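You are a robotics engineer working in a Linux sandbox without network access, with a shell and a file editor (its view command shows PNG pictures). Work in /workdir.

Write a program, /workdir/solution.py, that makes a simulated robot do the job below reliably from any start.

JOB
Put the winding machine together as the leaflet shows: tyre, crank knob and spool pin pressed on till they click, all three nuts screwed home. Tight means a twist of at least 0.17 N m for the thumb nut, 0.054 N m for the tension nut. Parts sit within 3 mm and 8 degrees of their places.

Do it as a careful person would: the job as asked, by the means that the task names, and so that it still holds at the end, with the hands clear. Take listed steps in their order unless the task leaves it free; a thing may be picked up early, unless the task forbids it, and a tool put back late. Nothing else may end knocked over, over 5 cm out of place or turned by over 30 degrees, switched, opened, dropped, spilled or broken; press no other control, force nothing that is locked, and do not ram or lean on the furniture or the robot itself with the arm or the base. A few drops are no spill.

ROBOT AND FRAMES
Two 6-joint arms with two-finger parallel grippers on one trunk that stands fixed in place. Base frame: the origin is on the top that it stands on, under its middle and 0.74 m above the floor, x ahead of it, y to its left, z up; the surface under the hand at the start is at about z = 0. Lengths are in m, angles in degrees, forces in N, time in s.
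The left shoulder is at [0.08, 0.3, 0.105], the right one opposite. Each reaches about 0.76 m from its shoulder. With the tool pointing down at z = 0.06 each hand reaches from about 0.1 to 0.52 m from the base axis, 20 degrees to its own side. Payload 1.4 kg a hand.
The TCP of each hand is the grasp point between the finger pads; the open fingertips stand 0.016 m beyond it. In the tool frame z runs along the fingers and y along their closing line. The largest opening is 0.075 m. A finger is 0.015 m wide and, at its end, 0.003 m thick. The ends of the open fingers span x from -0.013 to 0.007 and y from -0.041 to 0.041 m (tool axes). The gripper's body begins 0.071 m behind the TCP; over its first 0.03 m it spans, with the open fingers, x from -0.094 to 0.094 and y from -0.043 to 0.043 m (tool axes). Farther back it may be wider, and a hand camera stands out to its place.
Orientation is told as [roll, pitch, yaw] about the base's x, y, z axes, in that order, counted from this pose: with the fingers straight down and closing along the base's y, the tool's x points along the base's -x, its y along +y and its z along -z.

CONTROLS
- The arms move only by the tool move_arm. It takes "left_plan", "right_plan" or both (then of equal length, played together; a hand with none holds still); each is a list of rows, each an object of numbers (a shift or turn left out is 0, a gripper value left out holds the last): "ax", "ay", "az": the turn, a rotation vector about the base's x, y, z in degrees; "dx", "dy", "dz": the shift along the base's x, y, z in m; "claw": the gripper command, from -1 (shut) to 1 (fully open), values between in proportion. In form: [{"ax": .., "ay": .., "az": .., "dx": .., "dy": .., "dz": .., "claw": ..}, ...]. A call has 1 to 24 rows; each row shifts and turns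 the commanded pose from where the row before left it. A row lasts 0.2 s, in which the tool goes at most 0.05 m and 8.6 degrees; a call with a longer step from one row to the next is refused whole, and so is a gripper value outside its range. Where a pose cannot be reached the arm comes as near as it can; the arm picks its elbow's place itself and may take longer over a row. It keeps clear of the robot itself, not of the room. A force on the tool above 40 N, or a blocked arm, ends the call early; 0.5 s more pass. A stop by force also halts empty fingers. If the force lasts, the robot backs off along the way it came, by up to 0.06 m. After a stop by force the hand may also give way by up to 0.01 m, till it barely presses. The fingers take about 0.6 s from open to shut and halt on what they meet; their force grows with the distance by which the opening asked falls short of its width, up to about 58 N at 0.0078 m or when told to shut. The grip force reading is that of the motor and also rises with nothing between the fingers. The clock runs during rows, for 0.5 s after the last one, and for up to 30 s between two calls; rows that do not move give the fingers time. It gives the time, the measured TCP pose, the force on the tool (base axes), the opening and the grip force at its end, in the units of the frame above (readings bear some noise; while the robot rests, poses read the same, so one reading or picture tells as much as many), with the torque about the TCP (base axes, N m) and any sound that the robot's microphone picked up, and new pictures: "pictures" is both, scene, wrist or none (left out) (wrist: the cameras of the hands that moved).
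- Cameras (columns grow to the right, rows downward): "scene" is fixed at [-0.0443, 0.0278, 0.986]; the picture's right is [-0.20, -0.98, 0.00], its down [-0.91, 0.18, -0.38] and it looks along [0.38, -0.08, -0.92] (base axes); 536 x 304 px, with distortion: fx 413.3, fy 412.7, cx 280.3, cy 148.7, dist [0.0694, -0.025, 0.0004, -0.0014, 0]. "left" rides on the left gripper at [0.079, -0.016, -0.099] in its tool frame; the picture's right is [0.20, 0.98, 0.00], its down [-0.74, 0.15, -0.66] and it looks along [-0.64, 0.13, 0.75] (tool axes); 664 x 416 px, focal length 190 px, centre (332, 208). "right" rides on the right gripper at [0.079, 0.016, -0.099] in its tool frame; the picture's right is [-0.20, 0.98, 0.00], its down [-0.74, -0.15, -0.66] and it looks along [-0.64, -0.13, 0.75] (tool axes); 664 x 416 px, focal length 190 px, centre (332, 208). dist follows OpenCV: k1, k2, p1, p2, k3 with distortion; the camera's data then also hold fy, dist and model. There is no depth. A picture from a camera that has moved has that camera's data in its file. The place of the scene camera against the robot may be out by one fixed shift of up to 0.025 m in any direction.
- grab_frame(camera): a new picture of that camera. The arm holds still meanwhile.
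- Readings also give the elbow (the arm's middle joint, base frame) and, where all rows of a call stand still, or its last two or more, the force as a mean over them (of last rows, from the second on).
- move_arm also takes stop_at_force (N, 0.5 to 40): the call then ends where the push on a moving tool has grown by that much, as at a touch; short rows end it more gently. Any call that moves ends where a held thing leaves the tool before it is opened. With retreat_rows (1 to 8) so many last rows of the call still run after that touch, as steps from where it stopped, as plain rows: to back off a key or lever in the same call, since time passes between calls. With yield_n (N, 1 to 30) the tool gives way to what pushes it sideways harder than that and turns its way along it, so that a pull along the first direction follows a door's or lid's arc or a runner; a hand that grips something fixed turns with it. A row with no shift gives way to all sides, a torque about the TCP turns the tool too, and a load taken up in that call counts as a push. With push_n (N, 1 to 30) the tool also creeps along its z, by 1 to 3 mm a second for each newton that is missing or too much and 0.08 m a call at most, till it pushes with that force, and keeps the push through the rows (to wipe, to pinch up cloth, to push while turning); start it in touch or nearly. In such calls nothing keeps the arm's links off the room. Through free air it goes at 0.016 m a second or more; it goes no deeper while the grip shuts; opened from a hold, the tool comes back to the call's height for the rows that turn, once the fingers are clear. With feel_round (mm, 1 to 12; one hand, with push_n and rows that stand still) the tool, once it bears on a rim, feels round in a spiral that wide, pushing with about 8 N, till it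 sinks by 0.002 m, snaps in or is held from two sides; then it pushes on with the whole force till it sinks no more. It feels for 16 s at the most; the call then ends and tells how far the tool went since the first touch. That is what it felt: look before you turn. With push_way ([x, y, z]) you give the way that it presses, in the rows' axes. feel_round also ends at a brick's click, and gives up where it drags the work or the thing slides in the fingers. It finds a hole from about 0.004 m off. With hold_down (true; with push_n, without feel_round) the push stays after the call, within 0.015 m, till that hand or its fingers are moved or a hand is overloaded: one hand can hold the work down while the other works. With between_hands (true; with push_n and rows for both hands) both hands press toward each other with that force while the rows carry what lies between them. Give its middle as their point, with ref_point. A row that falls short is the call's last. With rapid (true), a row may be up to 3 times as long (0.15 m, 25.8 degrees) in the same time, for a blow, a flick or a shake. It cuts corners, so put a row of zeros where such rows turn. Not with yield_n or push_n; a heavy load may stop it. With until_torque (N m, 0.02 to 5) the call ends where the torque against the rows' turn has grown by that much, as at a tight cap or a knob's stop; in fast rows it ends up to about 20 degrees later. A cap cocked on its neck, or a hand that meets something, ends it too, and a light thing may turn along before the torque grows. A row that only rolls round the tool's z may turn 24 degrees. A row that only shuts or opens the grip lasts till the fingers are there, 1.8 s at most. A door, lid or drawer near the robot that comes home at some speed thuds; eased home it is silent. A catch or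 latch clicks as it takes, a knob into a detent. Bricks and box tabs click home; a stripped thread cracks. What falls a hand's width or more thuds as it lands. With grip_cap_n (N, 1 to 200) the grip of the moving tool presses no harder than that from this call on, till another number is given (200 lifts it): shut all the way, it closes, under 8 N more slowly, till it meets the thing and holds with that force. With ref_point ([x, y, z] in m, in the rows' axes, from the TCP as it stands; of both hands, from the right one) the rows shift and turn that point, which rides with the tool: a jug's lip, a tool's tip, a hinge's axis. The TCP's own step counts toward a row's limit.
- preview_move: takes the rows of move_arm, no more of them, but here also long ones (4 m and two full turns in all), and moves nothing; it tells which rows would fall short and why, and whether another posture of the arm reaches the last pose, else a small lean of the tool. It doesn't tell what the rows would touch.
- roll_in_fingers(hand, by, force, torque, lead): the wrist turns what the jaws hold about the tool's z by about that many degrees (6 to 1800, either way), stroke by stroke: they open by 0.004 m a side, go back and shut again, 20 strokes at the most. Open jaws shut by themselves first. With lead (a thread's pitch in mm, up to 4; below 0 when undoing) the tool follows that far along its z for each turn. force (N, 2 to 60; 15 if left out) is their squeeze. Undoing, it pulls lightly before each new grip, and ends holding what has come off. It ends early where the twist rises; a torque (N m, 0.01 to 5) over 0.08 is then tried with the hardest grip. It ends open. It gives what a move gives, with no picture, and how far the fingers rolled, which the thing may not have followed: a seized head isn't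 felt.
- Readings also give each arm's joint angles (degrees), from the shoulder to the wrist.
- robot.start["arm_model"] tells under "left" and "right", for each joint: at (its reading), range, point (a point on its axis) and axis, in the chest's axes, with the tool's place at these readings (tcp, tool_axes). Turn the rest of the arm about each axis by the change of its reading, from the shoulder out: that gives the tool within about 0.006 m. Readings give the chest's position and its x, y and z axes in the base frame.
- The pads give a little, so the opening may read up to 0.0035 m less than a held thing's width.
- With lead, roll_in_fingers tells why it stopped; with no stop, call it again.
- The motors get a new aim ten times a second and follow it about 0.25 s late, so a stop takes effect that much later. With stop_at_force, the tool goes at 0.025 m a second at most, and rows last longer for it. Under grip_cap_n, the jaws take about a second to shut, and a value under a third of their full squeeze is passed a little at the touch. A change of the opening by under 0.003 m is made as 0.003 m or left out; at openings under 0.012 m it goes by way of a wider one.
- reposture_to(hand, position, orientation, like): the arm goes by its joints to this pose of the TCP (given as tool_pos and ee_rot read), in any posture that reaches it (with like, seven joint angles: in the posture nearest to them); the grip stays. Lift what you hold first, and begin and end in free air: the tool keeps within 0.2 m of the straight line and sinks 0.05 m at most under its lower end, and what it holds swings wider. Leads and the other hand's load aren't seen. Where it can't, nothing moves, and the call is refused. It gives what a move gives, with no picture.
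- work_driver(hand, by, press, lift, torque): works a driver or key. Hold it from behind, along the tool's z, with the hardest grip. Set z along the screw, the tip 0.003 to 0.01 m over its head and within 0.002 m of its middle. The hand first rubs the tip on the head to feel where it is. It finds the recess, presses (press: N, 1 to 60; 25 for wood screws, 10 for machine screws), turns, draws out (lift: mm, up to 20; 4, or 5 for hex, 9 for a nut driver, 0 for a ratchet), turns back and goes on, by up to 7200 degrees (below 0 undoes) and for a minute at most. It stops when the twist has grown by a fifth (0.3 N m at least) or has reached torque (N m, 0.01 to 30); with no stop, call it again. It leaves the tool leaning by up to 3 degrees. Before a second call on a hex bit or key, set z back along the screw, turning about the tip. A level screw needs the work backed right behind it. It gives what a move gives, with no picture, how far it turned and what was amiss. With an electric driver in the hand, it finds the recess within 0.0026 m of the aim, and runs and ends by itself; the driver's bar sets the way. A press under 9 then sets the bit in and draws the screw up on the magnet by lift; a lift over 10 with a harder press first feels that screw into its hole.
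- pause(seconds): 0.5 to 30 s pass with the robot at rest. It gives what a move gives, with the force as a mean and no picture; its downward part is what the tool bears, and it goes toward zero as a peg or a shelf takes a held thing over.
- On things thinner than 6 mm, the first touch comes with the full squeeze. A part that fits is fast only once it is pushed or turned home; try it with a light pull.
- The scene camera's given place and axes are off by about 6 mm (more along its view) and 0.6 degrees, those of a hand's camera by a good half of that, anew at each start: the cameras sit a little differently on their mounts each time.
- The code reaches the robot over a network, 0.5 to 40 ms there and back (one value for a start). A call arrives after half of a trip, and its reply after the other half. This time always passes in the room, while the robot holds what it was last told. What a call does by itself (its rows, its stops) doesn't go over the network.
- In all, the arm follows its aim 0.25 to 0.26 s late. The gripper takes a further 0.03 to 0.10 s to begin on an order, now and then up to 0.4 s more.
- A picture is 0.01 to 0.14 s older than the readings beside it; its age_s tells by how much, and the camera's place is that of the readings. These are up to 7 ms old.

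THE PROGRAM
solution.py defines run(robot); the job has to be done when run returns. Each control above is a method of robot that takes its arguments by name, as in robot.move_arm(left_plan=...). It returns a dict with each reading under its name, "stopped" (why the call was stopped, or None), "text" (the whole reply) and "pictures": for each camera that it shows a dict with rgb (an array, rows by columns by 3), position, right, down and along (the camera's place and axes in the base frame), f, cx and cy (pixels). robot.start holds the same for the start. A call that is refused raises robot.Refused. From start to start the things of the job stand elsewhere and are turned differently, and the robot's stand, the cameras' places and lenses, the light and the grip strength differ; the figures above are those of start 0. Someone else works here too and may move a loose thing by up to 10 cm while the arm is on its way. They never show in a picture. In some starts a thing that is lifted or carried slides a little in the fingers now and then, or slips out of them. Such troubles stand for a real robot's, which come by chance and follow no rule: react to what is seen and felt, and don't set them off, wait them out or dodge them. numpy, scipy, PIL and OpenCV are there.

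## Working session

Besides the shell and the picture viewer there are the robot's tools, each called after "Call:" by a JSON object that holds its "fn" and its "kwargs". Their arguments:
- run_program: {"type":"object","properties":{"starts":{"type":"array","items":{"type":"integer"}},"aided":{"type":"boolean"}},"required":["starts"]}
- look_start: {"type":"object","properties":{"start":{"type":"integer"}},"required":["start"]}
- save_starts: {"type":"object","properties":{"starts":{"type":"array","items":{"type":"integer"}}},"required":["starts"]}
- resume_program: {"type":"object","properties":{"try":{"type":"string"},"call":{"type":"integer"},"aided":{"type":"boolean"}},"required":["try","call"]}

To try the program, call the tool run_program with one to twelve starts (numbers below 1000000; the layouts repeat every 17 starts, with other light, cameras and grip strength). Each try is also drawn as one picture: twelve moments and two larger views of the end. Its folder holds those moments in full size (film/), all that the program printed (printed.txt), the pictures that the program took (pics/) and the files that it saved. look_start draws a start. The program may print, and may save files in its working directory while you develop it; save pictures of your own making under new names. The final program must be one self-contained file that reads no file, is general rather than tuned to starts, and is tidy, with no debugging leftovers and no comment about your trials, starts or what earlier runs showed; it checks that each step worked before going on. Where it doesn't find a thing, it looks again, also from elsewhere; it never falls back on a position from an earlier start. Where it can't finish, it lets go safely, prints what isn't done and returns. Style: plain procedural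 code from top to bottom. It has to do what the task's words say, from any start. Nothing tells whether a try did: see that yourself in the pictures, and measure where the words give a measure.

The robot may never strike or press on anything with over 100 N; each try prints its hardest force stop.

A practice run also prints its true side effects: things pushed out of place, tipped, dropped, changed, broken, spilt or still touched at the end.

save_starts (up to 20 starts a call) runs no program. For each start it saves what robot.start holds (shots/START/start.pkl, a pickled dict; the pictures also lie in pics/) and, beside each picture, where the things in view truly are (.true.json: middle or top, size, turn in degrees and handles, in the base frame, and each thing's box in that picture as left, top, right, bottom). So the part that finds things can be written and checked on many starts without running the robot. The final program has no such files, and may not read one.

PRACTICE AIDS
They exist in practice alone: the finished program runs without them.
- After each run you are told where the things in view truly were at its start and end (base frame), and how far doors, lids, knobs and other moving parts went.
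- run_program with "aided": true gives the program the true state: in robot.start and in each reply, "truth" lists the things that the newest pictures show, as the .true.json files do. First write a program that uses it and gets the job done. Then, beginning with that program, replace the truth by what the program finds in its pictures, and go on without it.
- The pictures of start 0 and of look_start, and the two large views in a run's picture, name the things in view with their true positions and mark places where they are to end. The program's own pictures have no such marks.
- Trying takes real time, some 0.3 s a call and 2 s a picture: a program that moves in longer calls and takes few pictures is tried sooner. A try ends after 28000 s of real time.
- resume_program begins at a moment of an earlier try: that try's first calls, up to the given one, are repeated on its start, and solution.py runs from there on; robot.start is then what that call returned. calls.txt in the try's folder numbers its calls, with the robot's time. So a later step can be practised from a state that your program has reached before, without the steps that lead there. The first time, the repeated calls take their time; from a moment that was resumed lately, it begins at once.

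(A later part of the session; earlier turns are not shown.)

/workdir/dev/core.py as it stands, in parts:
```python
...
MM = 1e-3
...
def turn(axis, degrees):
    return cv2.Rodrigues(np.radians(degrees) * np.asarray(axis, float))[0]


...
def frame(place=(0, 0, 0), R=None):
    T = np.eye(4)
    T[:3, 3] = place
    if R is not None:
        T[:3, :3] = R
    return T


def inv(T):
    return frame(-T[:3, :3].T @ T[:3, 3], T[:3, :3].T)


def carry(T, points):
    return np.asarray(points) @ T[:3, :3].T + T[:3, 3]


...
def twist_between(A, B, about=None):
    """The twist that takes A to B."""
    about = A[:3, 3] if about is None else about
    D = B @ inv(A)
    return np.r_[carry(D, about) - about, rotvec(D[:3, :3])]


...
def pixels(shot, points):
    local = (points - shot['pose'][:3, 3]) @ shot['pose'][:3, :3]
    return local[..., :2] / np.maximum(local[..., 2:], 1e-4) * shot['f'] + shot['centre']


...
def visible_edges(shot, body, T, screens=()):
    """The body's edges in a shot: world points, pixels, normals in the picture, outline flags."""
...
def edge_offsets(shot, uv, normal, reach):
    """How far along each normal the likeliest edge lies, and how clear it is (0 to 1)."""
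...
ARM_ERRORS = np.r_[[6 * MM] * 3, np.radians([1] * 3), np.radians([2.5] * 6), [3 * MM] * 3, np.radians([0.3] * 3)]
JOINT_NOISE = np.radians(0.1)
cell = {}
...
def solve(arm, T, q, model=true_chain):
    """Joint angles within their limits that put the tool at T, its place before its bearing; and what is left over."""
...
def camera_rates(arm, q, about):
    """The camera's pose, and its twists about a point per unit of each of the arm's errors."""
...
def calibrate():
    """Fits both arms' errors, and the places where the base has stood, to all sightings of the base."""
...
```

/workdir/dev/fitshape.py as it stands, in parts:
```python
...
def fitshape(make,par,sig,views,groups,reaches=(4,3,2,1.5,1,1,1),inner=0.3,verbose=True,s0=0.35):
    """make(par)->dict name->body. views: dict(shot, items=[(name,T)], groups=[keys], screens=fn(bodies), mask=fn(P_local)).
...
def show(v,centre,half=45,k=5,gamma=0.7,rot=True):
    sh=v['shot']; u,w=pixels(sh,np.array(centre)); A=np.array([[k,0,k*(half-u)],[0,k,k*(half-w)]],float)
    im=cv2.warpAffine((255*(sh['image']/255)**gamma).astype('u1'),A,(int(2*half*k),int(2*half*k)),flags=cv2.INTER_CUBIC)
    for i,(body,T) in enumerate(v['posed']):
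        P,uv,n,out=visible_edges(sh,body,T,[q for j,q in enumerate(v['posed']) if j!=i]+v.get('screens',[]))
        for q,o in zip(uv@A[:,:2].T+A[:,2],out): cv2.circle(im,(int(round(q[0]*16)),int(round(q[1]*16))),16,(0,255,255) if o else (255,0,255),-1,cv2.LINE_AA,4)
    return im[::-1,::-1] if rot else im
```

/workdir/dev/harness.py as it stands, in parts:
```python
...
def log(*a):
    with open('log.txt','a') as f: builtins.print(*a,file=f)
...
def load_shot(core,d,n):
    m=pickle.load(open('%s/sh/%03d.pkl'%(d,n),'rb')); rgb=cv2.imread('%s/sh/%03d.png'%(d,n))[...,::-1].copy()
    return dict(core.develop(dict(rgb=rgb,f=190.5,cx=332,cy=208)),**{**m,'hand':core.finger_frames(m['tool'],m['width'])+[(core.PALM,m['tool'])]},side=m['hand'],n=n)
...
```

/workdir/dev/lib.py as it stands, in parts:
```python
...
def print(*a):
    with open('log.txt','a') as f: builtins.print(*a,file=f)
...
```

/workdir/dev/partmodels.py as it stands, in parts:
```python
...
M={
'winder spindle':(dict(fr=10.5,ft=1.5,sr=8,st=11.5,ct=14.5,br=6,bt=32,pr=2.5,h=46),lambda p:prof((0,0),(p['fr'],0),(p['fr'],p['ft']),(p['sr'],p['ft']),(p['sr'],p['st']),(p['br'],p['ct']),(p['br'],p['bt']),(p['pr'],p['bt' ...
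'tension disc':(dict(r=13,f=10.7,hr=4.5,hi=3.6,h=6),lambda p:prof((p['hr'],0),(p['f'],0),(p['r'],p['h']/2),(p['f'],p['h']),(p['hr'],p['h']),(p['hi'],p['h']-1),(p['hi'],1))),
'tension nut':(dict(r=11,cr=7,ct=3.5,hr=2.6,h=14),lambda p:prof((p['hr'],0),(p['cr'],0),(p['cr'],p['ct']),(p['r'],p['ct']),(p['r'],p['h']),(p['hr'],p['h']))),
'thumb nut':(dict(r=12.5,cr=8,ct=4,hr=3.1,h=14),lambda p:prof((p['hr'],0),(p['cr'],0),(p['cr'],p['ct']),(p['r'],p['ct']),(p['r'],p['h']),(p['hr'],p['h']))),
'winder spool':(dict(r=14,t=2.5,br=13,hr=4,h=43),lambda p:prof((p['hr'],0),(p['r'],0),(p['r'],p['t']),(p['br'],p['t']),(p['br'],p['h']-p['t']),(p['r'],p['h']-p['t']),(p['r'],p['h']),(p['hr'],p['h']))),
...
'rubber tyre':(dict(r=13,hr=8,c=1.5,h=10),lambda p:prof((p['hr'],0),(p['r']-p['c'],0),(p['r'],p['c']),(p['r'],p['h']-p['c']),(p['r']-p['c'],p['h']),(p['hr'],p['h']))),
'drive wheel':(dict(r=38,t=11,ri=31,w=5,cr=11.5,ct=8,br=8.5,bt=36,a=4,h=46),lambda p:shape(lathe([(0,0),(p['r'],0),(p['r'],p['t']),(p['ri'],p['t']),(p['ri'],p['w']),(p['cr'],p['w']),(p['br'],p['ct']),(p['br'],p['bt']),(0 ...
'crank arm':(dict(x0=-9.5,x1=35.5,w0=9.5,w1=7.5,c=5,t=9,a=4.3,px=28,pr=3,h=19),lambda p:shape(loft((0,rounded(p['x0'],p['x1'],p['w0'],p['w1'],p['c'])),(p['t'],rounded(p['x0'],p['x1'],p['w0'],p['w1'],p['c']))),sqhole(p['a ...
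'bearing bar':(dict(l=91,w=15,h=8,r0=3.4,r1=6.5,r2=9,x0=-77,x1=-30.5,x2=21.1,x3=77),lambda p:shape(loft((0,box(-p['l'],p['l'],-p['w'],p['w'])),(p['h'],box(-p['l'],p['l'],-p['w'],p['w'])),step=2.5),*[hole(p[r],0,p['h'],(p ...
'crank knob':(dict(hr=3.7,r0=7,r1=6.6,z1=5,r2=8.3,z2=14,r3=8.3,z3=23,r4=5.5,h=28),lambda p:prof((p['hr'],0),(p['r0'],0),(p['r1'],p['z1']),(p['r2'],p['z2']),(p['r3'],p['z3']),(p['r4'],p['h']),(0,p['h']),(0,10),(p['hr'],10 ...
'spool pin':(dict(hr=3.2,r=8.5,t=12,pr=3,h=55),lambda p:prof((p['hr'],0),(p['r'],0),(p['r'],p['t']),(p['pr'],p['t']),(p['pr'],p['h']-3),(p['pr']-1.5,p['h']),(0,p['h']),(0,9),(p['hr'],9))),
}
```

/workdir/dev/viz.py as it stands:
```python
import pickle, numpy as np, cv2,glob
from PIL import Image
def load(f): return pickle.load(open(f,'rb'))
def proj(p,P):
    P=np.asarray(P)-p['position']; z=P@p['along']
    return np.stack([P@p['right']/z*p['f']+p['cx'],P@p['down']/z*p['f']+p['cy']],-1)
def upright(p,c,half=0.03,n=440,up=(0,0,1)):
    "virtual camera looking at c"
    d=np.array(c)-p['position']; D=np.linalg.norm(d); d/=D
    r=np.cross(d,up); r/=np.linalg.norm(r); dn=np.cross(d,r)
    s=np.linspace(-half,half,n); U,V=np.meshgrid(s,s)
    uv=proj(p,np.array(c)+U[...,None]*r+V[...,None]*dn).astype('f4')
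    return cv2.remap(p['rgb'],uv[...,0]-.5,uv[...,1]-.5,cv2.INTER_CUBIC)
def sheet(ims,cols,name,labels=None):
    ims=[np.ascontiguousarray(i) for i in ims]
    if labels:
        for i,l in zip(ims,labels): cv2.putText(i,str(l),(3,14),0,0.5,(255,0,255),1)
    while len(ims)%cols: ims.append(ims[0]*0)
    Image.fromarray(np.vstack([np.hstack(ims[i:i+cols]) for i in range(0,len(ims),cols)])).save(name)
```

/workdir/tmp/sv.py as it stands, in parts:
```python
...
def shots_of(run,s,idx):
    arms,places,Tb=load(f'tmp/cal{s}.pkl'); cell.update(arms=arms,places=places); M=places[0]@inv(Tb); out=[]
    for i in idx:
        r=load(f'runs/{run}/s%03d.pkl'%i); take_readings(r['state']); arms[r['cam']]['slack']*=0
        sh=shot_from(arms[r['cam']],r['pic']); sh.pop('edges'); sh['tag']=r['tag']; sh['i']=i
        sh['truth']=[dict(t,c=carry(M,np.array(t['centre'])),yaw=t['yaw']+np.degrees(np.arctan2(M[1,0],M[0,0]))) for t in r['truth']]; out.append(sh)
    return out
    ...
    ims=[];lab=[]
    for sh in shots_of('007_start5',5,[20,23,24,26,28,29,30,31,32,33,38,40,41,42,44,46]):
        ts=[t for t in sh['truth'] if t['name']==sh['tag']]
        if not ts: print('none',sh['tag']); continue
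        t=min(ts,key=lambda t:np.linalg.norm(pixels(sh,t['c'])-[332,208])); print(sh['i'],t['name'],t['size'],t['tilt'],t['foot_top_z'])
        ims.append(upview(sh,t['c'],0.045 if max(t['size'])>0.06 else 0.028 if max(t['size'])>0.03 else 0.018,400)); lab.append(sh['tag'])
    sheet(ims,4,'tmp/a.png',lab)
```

```bash
cd /workdir; cat > tmp/fp.py <<'E'
import sys;sys.path.insert(0,'dev')
from harness import *
import core; from core import *
from fitshape import fitshape,show
from viz import *
from partmodels import M
from tmp_sv import shots_of
np.set_printoptions(precision=1,suppress=True,linewidth=170)
def merit(sh,body,T):
    P,uv,n,o=visible_edges(sh,body,T,sh['hand'])
    if len(P)<5: return 0
    e,c=edge_offsets(sh,uv,n,1.5); return np.mean(c/(1+e*e))
ims=[];lab=[]
for name in sys.argv[1:]:
    par,mk=M[name]; par=dict(par); body=mk(par); views=[];groups={}
    for s in(5,0,9):
        d=f'runs/011_start{s}'; idx=[int(l.split()[-1]) for l in open(d+'/log.txt') if l.startswith('VIEW '+name)]
        if not idx: continue
        shots=[load_shot(core,d,n) for n in idx]; arms,places,Tb=load(f'tmp/cal{s}.pkl'); Mx=places[0]@inv(Tb)
        ts=[t for sh in shots for t in sh['truth'].get(name,[])]
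        if not ts: continue
        t=min(ts,key=lambda t:np.linalg.norm(pixels(shots[-1],carry(Mx,np.array(t['centre'])))-[332,140]))
        if s==5: shots+=[q for q in shots_of('007_start5',5,range(20,48)) if q['tag']==name and name!='spacer']
        c=carry(Mx,np.array(t['centre']))-0.0035*Z; lying=t['tilt']>60; h=par['h']*MM; yaw=t['yaw']+np.degrees(np.arctan2(Mx[1,0],Mx[0,0]))
        off=np.array([(par['x0']+par['x1'])/2*MM if name=='crank arm' else 0,0,h/2])
        cands=[frame(c,turn(Z,y)@turn(Y,t['tilt']))@frame(-off) for y in (range(0,360,8) if lying else (yaw,yaw+180) if name in('crank arm','bearing bar') else (yaw,))]
        T=max(cands,key=lambda T:sum(merit(sh,body,T) for sh in shots))
        groups[s]=dict(sig=np.r_[0.002,0.002,0.002,[0.05 if lying else 0.003]*2,0.1 if lying or name in('crank arm','bearing bar','drive wheel') else 1e-6],about=c)
        print(name,s,t['size'],t['tilt'],t['foot_top_z'],len(shots))
        for i,sh in enumerate(shots):
            groups[s,i]=dict(sig=np.r_[[0.0006]*3,[0.003]*3],about=c)
            views.append(dict(shot=sh,items=[('b',T)],groups=[s,(s,i)],screens=sh['hand'],c=c,s=s))
    sig={k:0.7 for k in par}
    if name=='spool pin': sig['h']=5; sig['t']=2
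    fitshape(lambda p:dict(b=mk(p)),par,sig,views,groups,reaches=(4,3,2,2,1.5,1,1,1),inner=0.5,verbose=False)
    print('   pos',[(s,groups[s]['x'][:3]*1e3,np.degrees(groups[s]['x'][3:])) for s in(5,0,9) if s in groups])
    pickle.dump(par,open('tmp/par_%s.pkl'%name,'wb'))
    for v in [views[i] for i in np.linspace(0,len(views)-1,5).astype(int)]+[v for v in views if 'tag' in v['shot']][:1]:
        size=max(t['size']); half=int(size*0.7*190/np.linalg.norm(v['c']-v['shot']['pose'][:3,3]))+3
        ims.append(cv2.resize(show(v,v['c'],half,300/2/half,0.75),(300,300)))
    while len(ims)%6: ims.append(ims[0]*0)
sheet(ims,6,'tmp/a.png')
E
cp tmp/sv.py dev/tmp_sv.py; time python tmp/fp.py 'winder spindle' 'tension disc' 'tension nut' 'thumb nut' 'winder spool' 'steel bobbin'
```

```text
winder spindle 5 [0.022, 0.021, 0.046] 0 [0.006, 0.052] 6
winder spindle 0 [0.022, 0.021, 0.046] 0 [0.006, 0.052] 4
winder spindle 9 [0.022, 0.021, 0.046] 0 [0.006, 0.052] 4
fr=10.95(0.03) ft=1.53(0.14) sr=7.94(0.04) st=12.16(0.33) ct=14.48(0.64) br=5.95(0.03) bt=31.33(0.16) pr=2.57(0.03) h=45.34(0.19)
   pos [(5, array([0.7, 1.2, 0.8]), array([ 0.2, -0.1,  0. ])), (0, array([-0.8,  1. ,  1.5]), array([ 0.1, -0. ,  0. ])), (9, array([-0.8,  1.4,  1.2]), array([ 0., -0.,  0.]))]
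tension disc 5 [0.026, 0.026, 0.006] 0 [0.013, 0.019] 7
tension disc 0 [0.026, 0.026, 0.006] 0 [0.013, 0.019] 4
tension disc 9 [0.026, 0.026, 0.006] 0 [0.013, 0.019] 5
r=12.51(0.04) f=11.14(0.04) hr=4.33(0.06) hi=3.94(0.08) h=6.24(0.10)
   pos [(5, array([1.4, 0.7, 0.3]), array([-0., -0., -0.])), (0, array([-1.2,  1.4,  1. ]), array([-0., -0.,  0.])), (9, array([-1.4,  1.5, -0.4]), array([-0., -0., -0.]))]
tension nut 5 [0.022, 0.022, 0.014] 0 [0.006, 0.02] 6
tension nut 0 [0.022, 0.022, 0.014] 0 [0.006, 0.02] 4
tension nut 9 [0.022, 0.022, 0.014] 0 [0.006, 0.02] 5
r=10.58(0.03) cr=7.24(0.30) ct=4.21(0.35) hr=2.50(0.04) h=13.51(0.35)
   pos [(5, array([1.5, 0.2, 1.2]), array([-0., -0., -0.])), (0, array([-1.2,  1.1,  0.8]), array([-0.,  0., -0.])), (9, array([-1.4,  1.5,  0.6]), array([-0.,  0., -0.]))]
thumb nut 5 [0.025, 0.025, 0.014] 0 [0.006, 0.02] 5
thumb nut 0 [0.025, 0.025, 0.014] 0 [0.006, 0.02] 5
thumb nut 9 [0.025, 0.025, 0.014] 0 [0.006, 0.02] 5
r=11.84(0.03) cr=8.31(0.28) ct=4.82(0.41) hr=2.90(0.04) h=13.77(0.40)
   pos [(5, array([-2. , -1.6,  1. ]), array([ 0.,  0., -0.])), (0, array([ 0.3, -2.1,  2.6]), array([-0.,  0., -0.])), (9, array([-1.4, -1.1,  3. ]), array([-0.,  0.,  0.]))]
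winder spool 5 [0.028, 0.027, 0.043] 0 [0.006, 0.049] 6
winder spool 0 [0.028, 0.027, 0.043] 0 [0.006, 0.049] 4
winder spool 9 [0.028, 0.027, 0.043] 0 [0.006, 0.049] 4
r=13.90(0.04) t=2.44(0.05) br=13.10(0.04) hr=3.96(0.04) h=41.44(0.14)
   pos [(5, array([2. , 0.5, 1.8]), array([ 0.2, -0.2, -0. ])), (0, array([-1.7,  2.2,  2.4]), array([ 0.2, -0.1,  0. ])), (9, array([-0.9,  1.5,  0.8]), array([0.1, 0.1, 0. ]))]
steel bobbin 5 [0.02, 0.02, 0.012] 0 [0.006, 0.018] 7
steel bobbin 0 [0.02, 0.02, 0.012] 0 [0.0, 0.012] 3
r=10.00(0.03) t=0.64(0.06) br=4.35(0.09) hr=3.08(0.06) h=11.32(0.12)
   pos [(5, array([0.9, 0.9, 1.2]), array([ 0. , -0.1,  0. ])), (0, array([-1.1,  0.8,  1.3]), array([0., 0., 0.]))]
real	0m8.282s
user	0m7.924s
sys	0m0.316s
```

View /workdir/tmp/a.png

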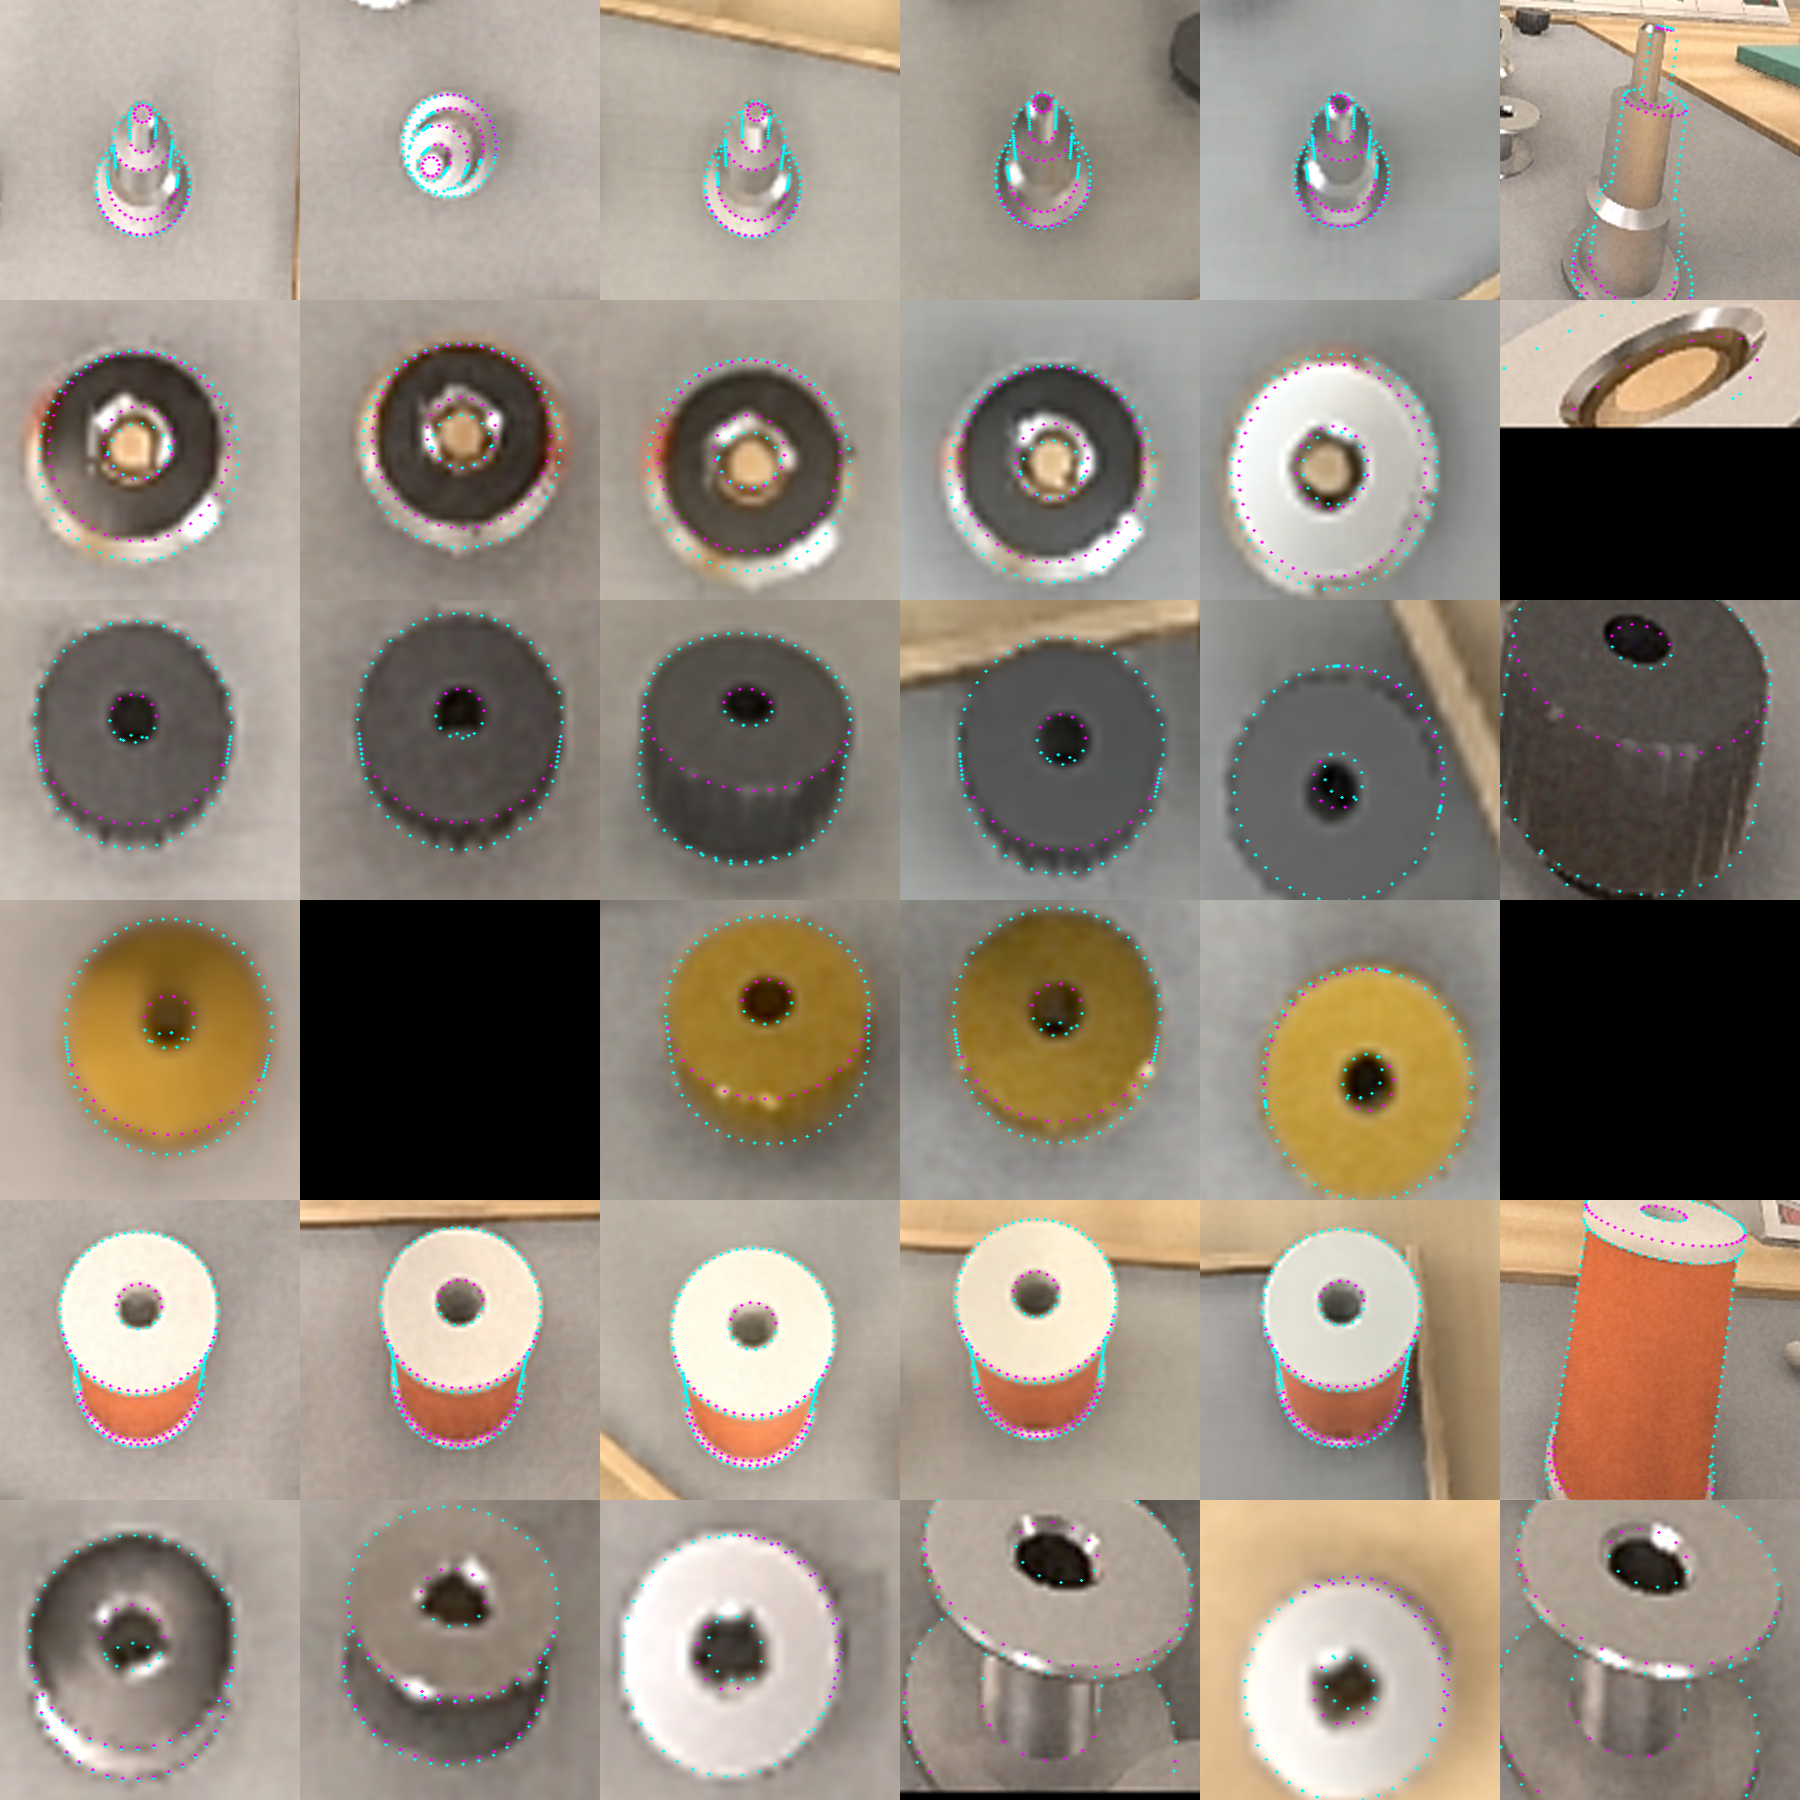

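```bash
cd /workdir; cat > tmp/sc.py <<'E'
import sys;sys.path.insert(0,'dev')
from harness import *
from core import *
from viz import *
np.set_printoptions(precision=2)
def chi():
    tot=0
    for arm in cell['arms'].values():
        for q,index,cb,info in arm['sightings']:
            base=cell['places'][index]; camera,rates=camera_rates(arm,q,base[:3,3]); miss=twist_between(camera,base@cb,base[:3,3])
            ax=np.kron(np.eye(2),base[:3,:3]); info=ax@info@ax.T; info=np.linalg.solve(np.eye(6)+info@rates[:,6:12]@rates[:,6:12].T*JOINT_NOISE**2,info)
            tot+=40*np.log1p(miss@info@miss/40)
        i,seen=arm['mount_terms']; d=seen-arm['errors'][12:]; tot+=d@i@d+np.sum((arm['errors']/ARM_ERRORS)**2)
    return tot
for s in(0,5,7,8,9,16):
    out=[]
    for k in(0.99,0.995,1,1.005):
        arms,places,Tb=load(f'tmp/cal{s}.pkl'); cell.update(arms=arms,places=places)
        for a in arms.values():
            for q,i,cb,info in a['sightings']: cb[:3,3]=(cb[:3,3]-0.01*Z)*k+0.01*Z
        calibrate();calibrate(); out.append(chi())
    c=np.polyfit([-1,-0.5,0,0.5],out,2); print(s,np.array(out),'best %.2f%%'%(-c[1]/2/c[0]),'sd %.2f'%(1/np.sqrt(c[0])))
E
python tmp/sc.py; time python tmp/fp.py 'spacer' 'rubber tyre' 'drive wheel' 'crank arm' 'bearing bar' 'crank knob' 'spool pin'
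```

```text
0 [265.17 251.04 264.8  305.02] best -0.50% sd 0.14
5 [302.36 292.19 308.55 349.85] best -0.56% sd 0.14
7 [317.9  299.56 305.   333.47] best -0.36% sd 0.15
8 [280.2  254.38 255.11 281.76] best -0.26% sd 0.14
9 [249.46 226.97 229.08 255.45] best -0.29% sd 0.14
16 [248.4  242.34 262.24 307.29] best -0.63% sd 0.14
spacer 5 [0.016, 0.015, 0.02] 0 [0.006, 0.026] 5
spacer 0 [0.016, 0.015, 0.02] 90 [-0.003, 0.019] 4
spacer 9 [0.016, 0.015, 0.02] 0 [0.006, 0.026] 5
r=7.67(0.03) hr=3.19(0.06) h=18.58(0.14)
   pos [(5, array([-1.8, -1.5,  1.9]), array([ 0., -0.,  0.])), (0, array([ 0.2,  1.3, -0.8]), array([ 3.7, -0.6,  0.1])), (9, array([-1.3, -1.5,  3.8]), array([-0.,  0., -0.]))]
rubber tyre 0 [0.026, 0.026, 0.01] 0 [0.006, 0.016] 5
rubber tyre 9 [0.026, 0.026, 0.01] 0 [0.0, 0.01] 2
r=12.86(0.04) hr=8.09(0.04) c=0.14(0.06) h=7.24(0.15)
   pos [(0, array([-1.5,  0.8,  2.5]), array([0.1, 0. , 0. ])), (9, array([-0.3,  1.5,  1.3]), array([-0.,  0., -0.]))]
drive wheel 5 [0.076, 0.076, 0.046] 0 [0.006, 0.052] 7
drive wheel 0 [0.076, 0.076, 0.046] 0 [0.006, 0.052] 4
drive wheel 9 [0.076, 0.076, 0.046] 0 [0.006, 0.052] 4
r=37.58(0.08) t=11.12(0.05) ri=31.70(0.07) w=5.02(0.07) cr=11.70(0.05) ct=8.08(0.52) br=8.92(0.03) bt=35.15(0.11) a=4.45(0.03) h=45.57(0.12)
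   pos [(5, array([-0.9, -0.7,  1.4]), array([0.1, 0.1, 1.5])), (0, array([ 0.8, -0.8,  1.6]), array([-0.1, -0. ,  0.7])), (9, array([-0.1, -0.3,  2.1]), array([-0.1, -0. ,  0. ]))]
crank arm 5 [0.045, 0.019, 0.019] 0 [0.006, 0.025] 7
crank arm 0 [0.045, 0.019, 0.019] 0 [0.006, 0.025] 5
crank arm 9 [0.045, 0.019, 0.019] 0 [0.006, 0.025] 3
x0=-9.80(0.06) x1=35.65(0.10) w0=9.63(0.03) w1=7.16(0.03) c=4.31(0.08) t=8.68(0.05) a=4.52(0.04) px=27.84(0.09) pr=2.96(0.04) h=18.82(0.10)
   pos [(5, array([-1.3, -1.6,  1. ]), array([ 0.1, -0.1,  0.2])), (0, array([ 0.1, -1.9,  1.5]), array([-0. , -0. ,  0.1])), (9, array([-1.2, -0.6,  3. ]), array([-0. , -0.1,  0.1]))]
bearing bar 5 [0.182, 0.03, 0.008] 0 [0.013, 0.021] 6
bearing bar 0 [0.182, 0.03, 0.008] 0 [0.013, 0.021] 4
bearing bar 9 [0.182, 0.03, 0.008] 0 [0.013, 0.021] 4
l=90.50(0.19) w=15.02(0.03) h=7.50(0.03) r0=3.21(0.04) r1=6.34(0.03) r2=9.36(0.03) x0=-76.67(0.17) x1=-30.69(0.10) x2=20.66(0.08) x3=76.36(0.17)
   pos [(5, array([-0.8, -1.9,  1.4]), array([ 0.3, -0.4,  0.3])), (0, array([ 1.9, -0.8,  2. ]), array([-0.1, -0.3,  0.2])), (9, array([-0.6, -2.4,  3.3]), array([-0.2, -0.4,  0. ]))]
crank knob 5 [0.017, 0.017, 0.028] 89 [0.006, 0.023] 5
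crank knob 0 [0.017, 0.017, 0.028] 89 [-0.002, 0.018] 1
crank knob 9 [0.017, 0.017, 0.028] 89 [-0.002, 0.018] 1
hr=3.92(0.14) r0=6.77(0.11) r1=6.64(0.13) z1=5.08(0.57) r2=8.45(0.13) z2=14.14(0.61) r3=8.67(0.17) z3=23.19(0.37) r4=5.86(0.33) h=26.94(0.16)
   pos [(5, array([0.3, 0.8, 1. ]), array([0.4, 0.5, 4.6])), (0, array([ 0.1,  0.8, -0.3]), array([ 1.4, -0. ,  2.8])), (9, array([-0.2, -0.6, -0.2]), array([-0.1,  0.2, -1.7]))]Traceback (most recent call last):
  File "/workdir/tmp/fp.py", line 35, in <module>
    fitshape(lambda p:dict(b=mk(p)),par,sig,views,groups,reaches=(4,3,2,2,1.5,1,1,1),inner=0.5,verbose=False)
    ~~~~~~~~^^^^^^^^^^^^^^^^^^^^^^^^^^^^^^^^^^^^^^^^^^^^^^^^^^^^^^^^^^^^^^^^^^^^^^^^^^^^^^^^^^^^^^^^^^^^^^^^^
  File "/workdir/dev/fitshape.py", line 38, in fitshape
    S=np.r_[[sig[k] for k in keys],np.concatenate([groups[k]['sig'] for k in gk])]+1e-9
                                   ~~~~~~~~~~~~~~^^^^^^^^^^^^^^^^^^^^^^^^^^^^^^^^
ValueError: need at least one array to concatenate

real	0m10.192s
user	0m9.819s
sys	0m0.331s
```

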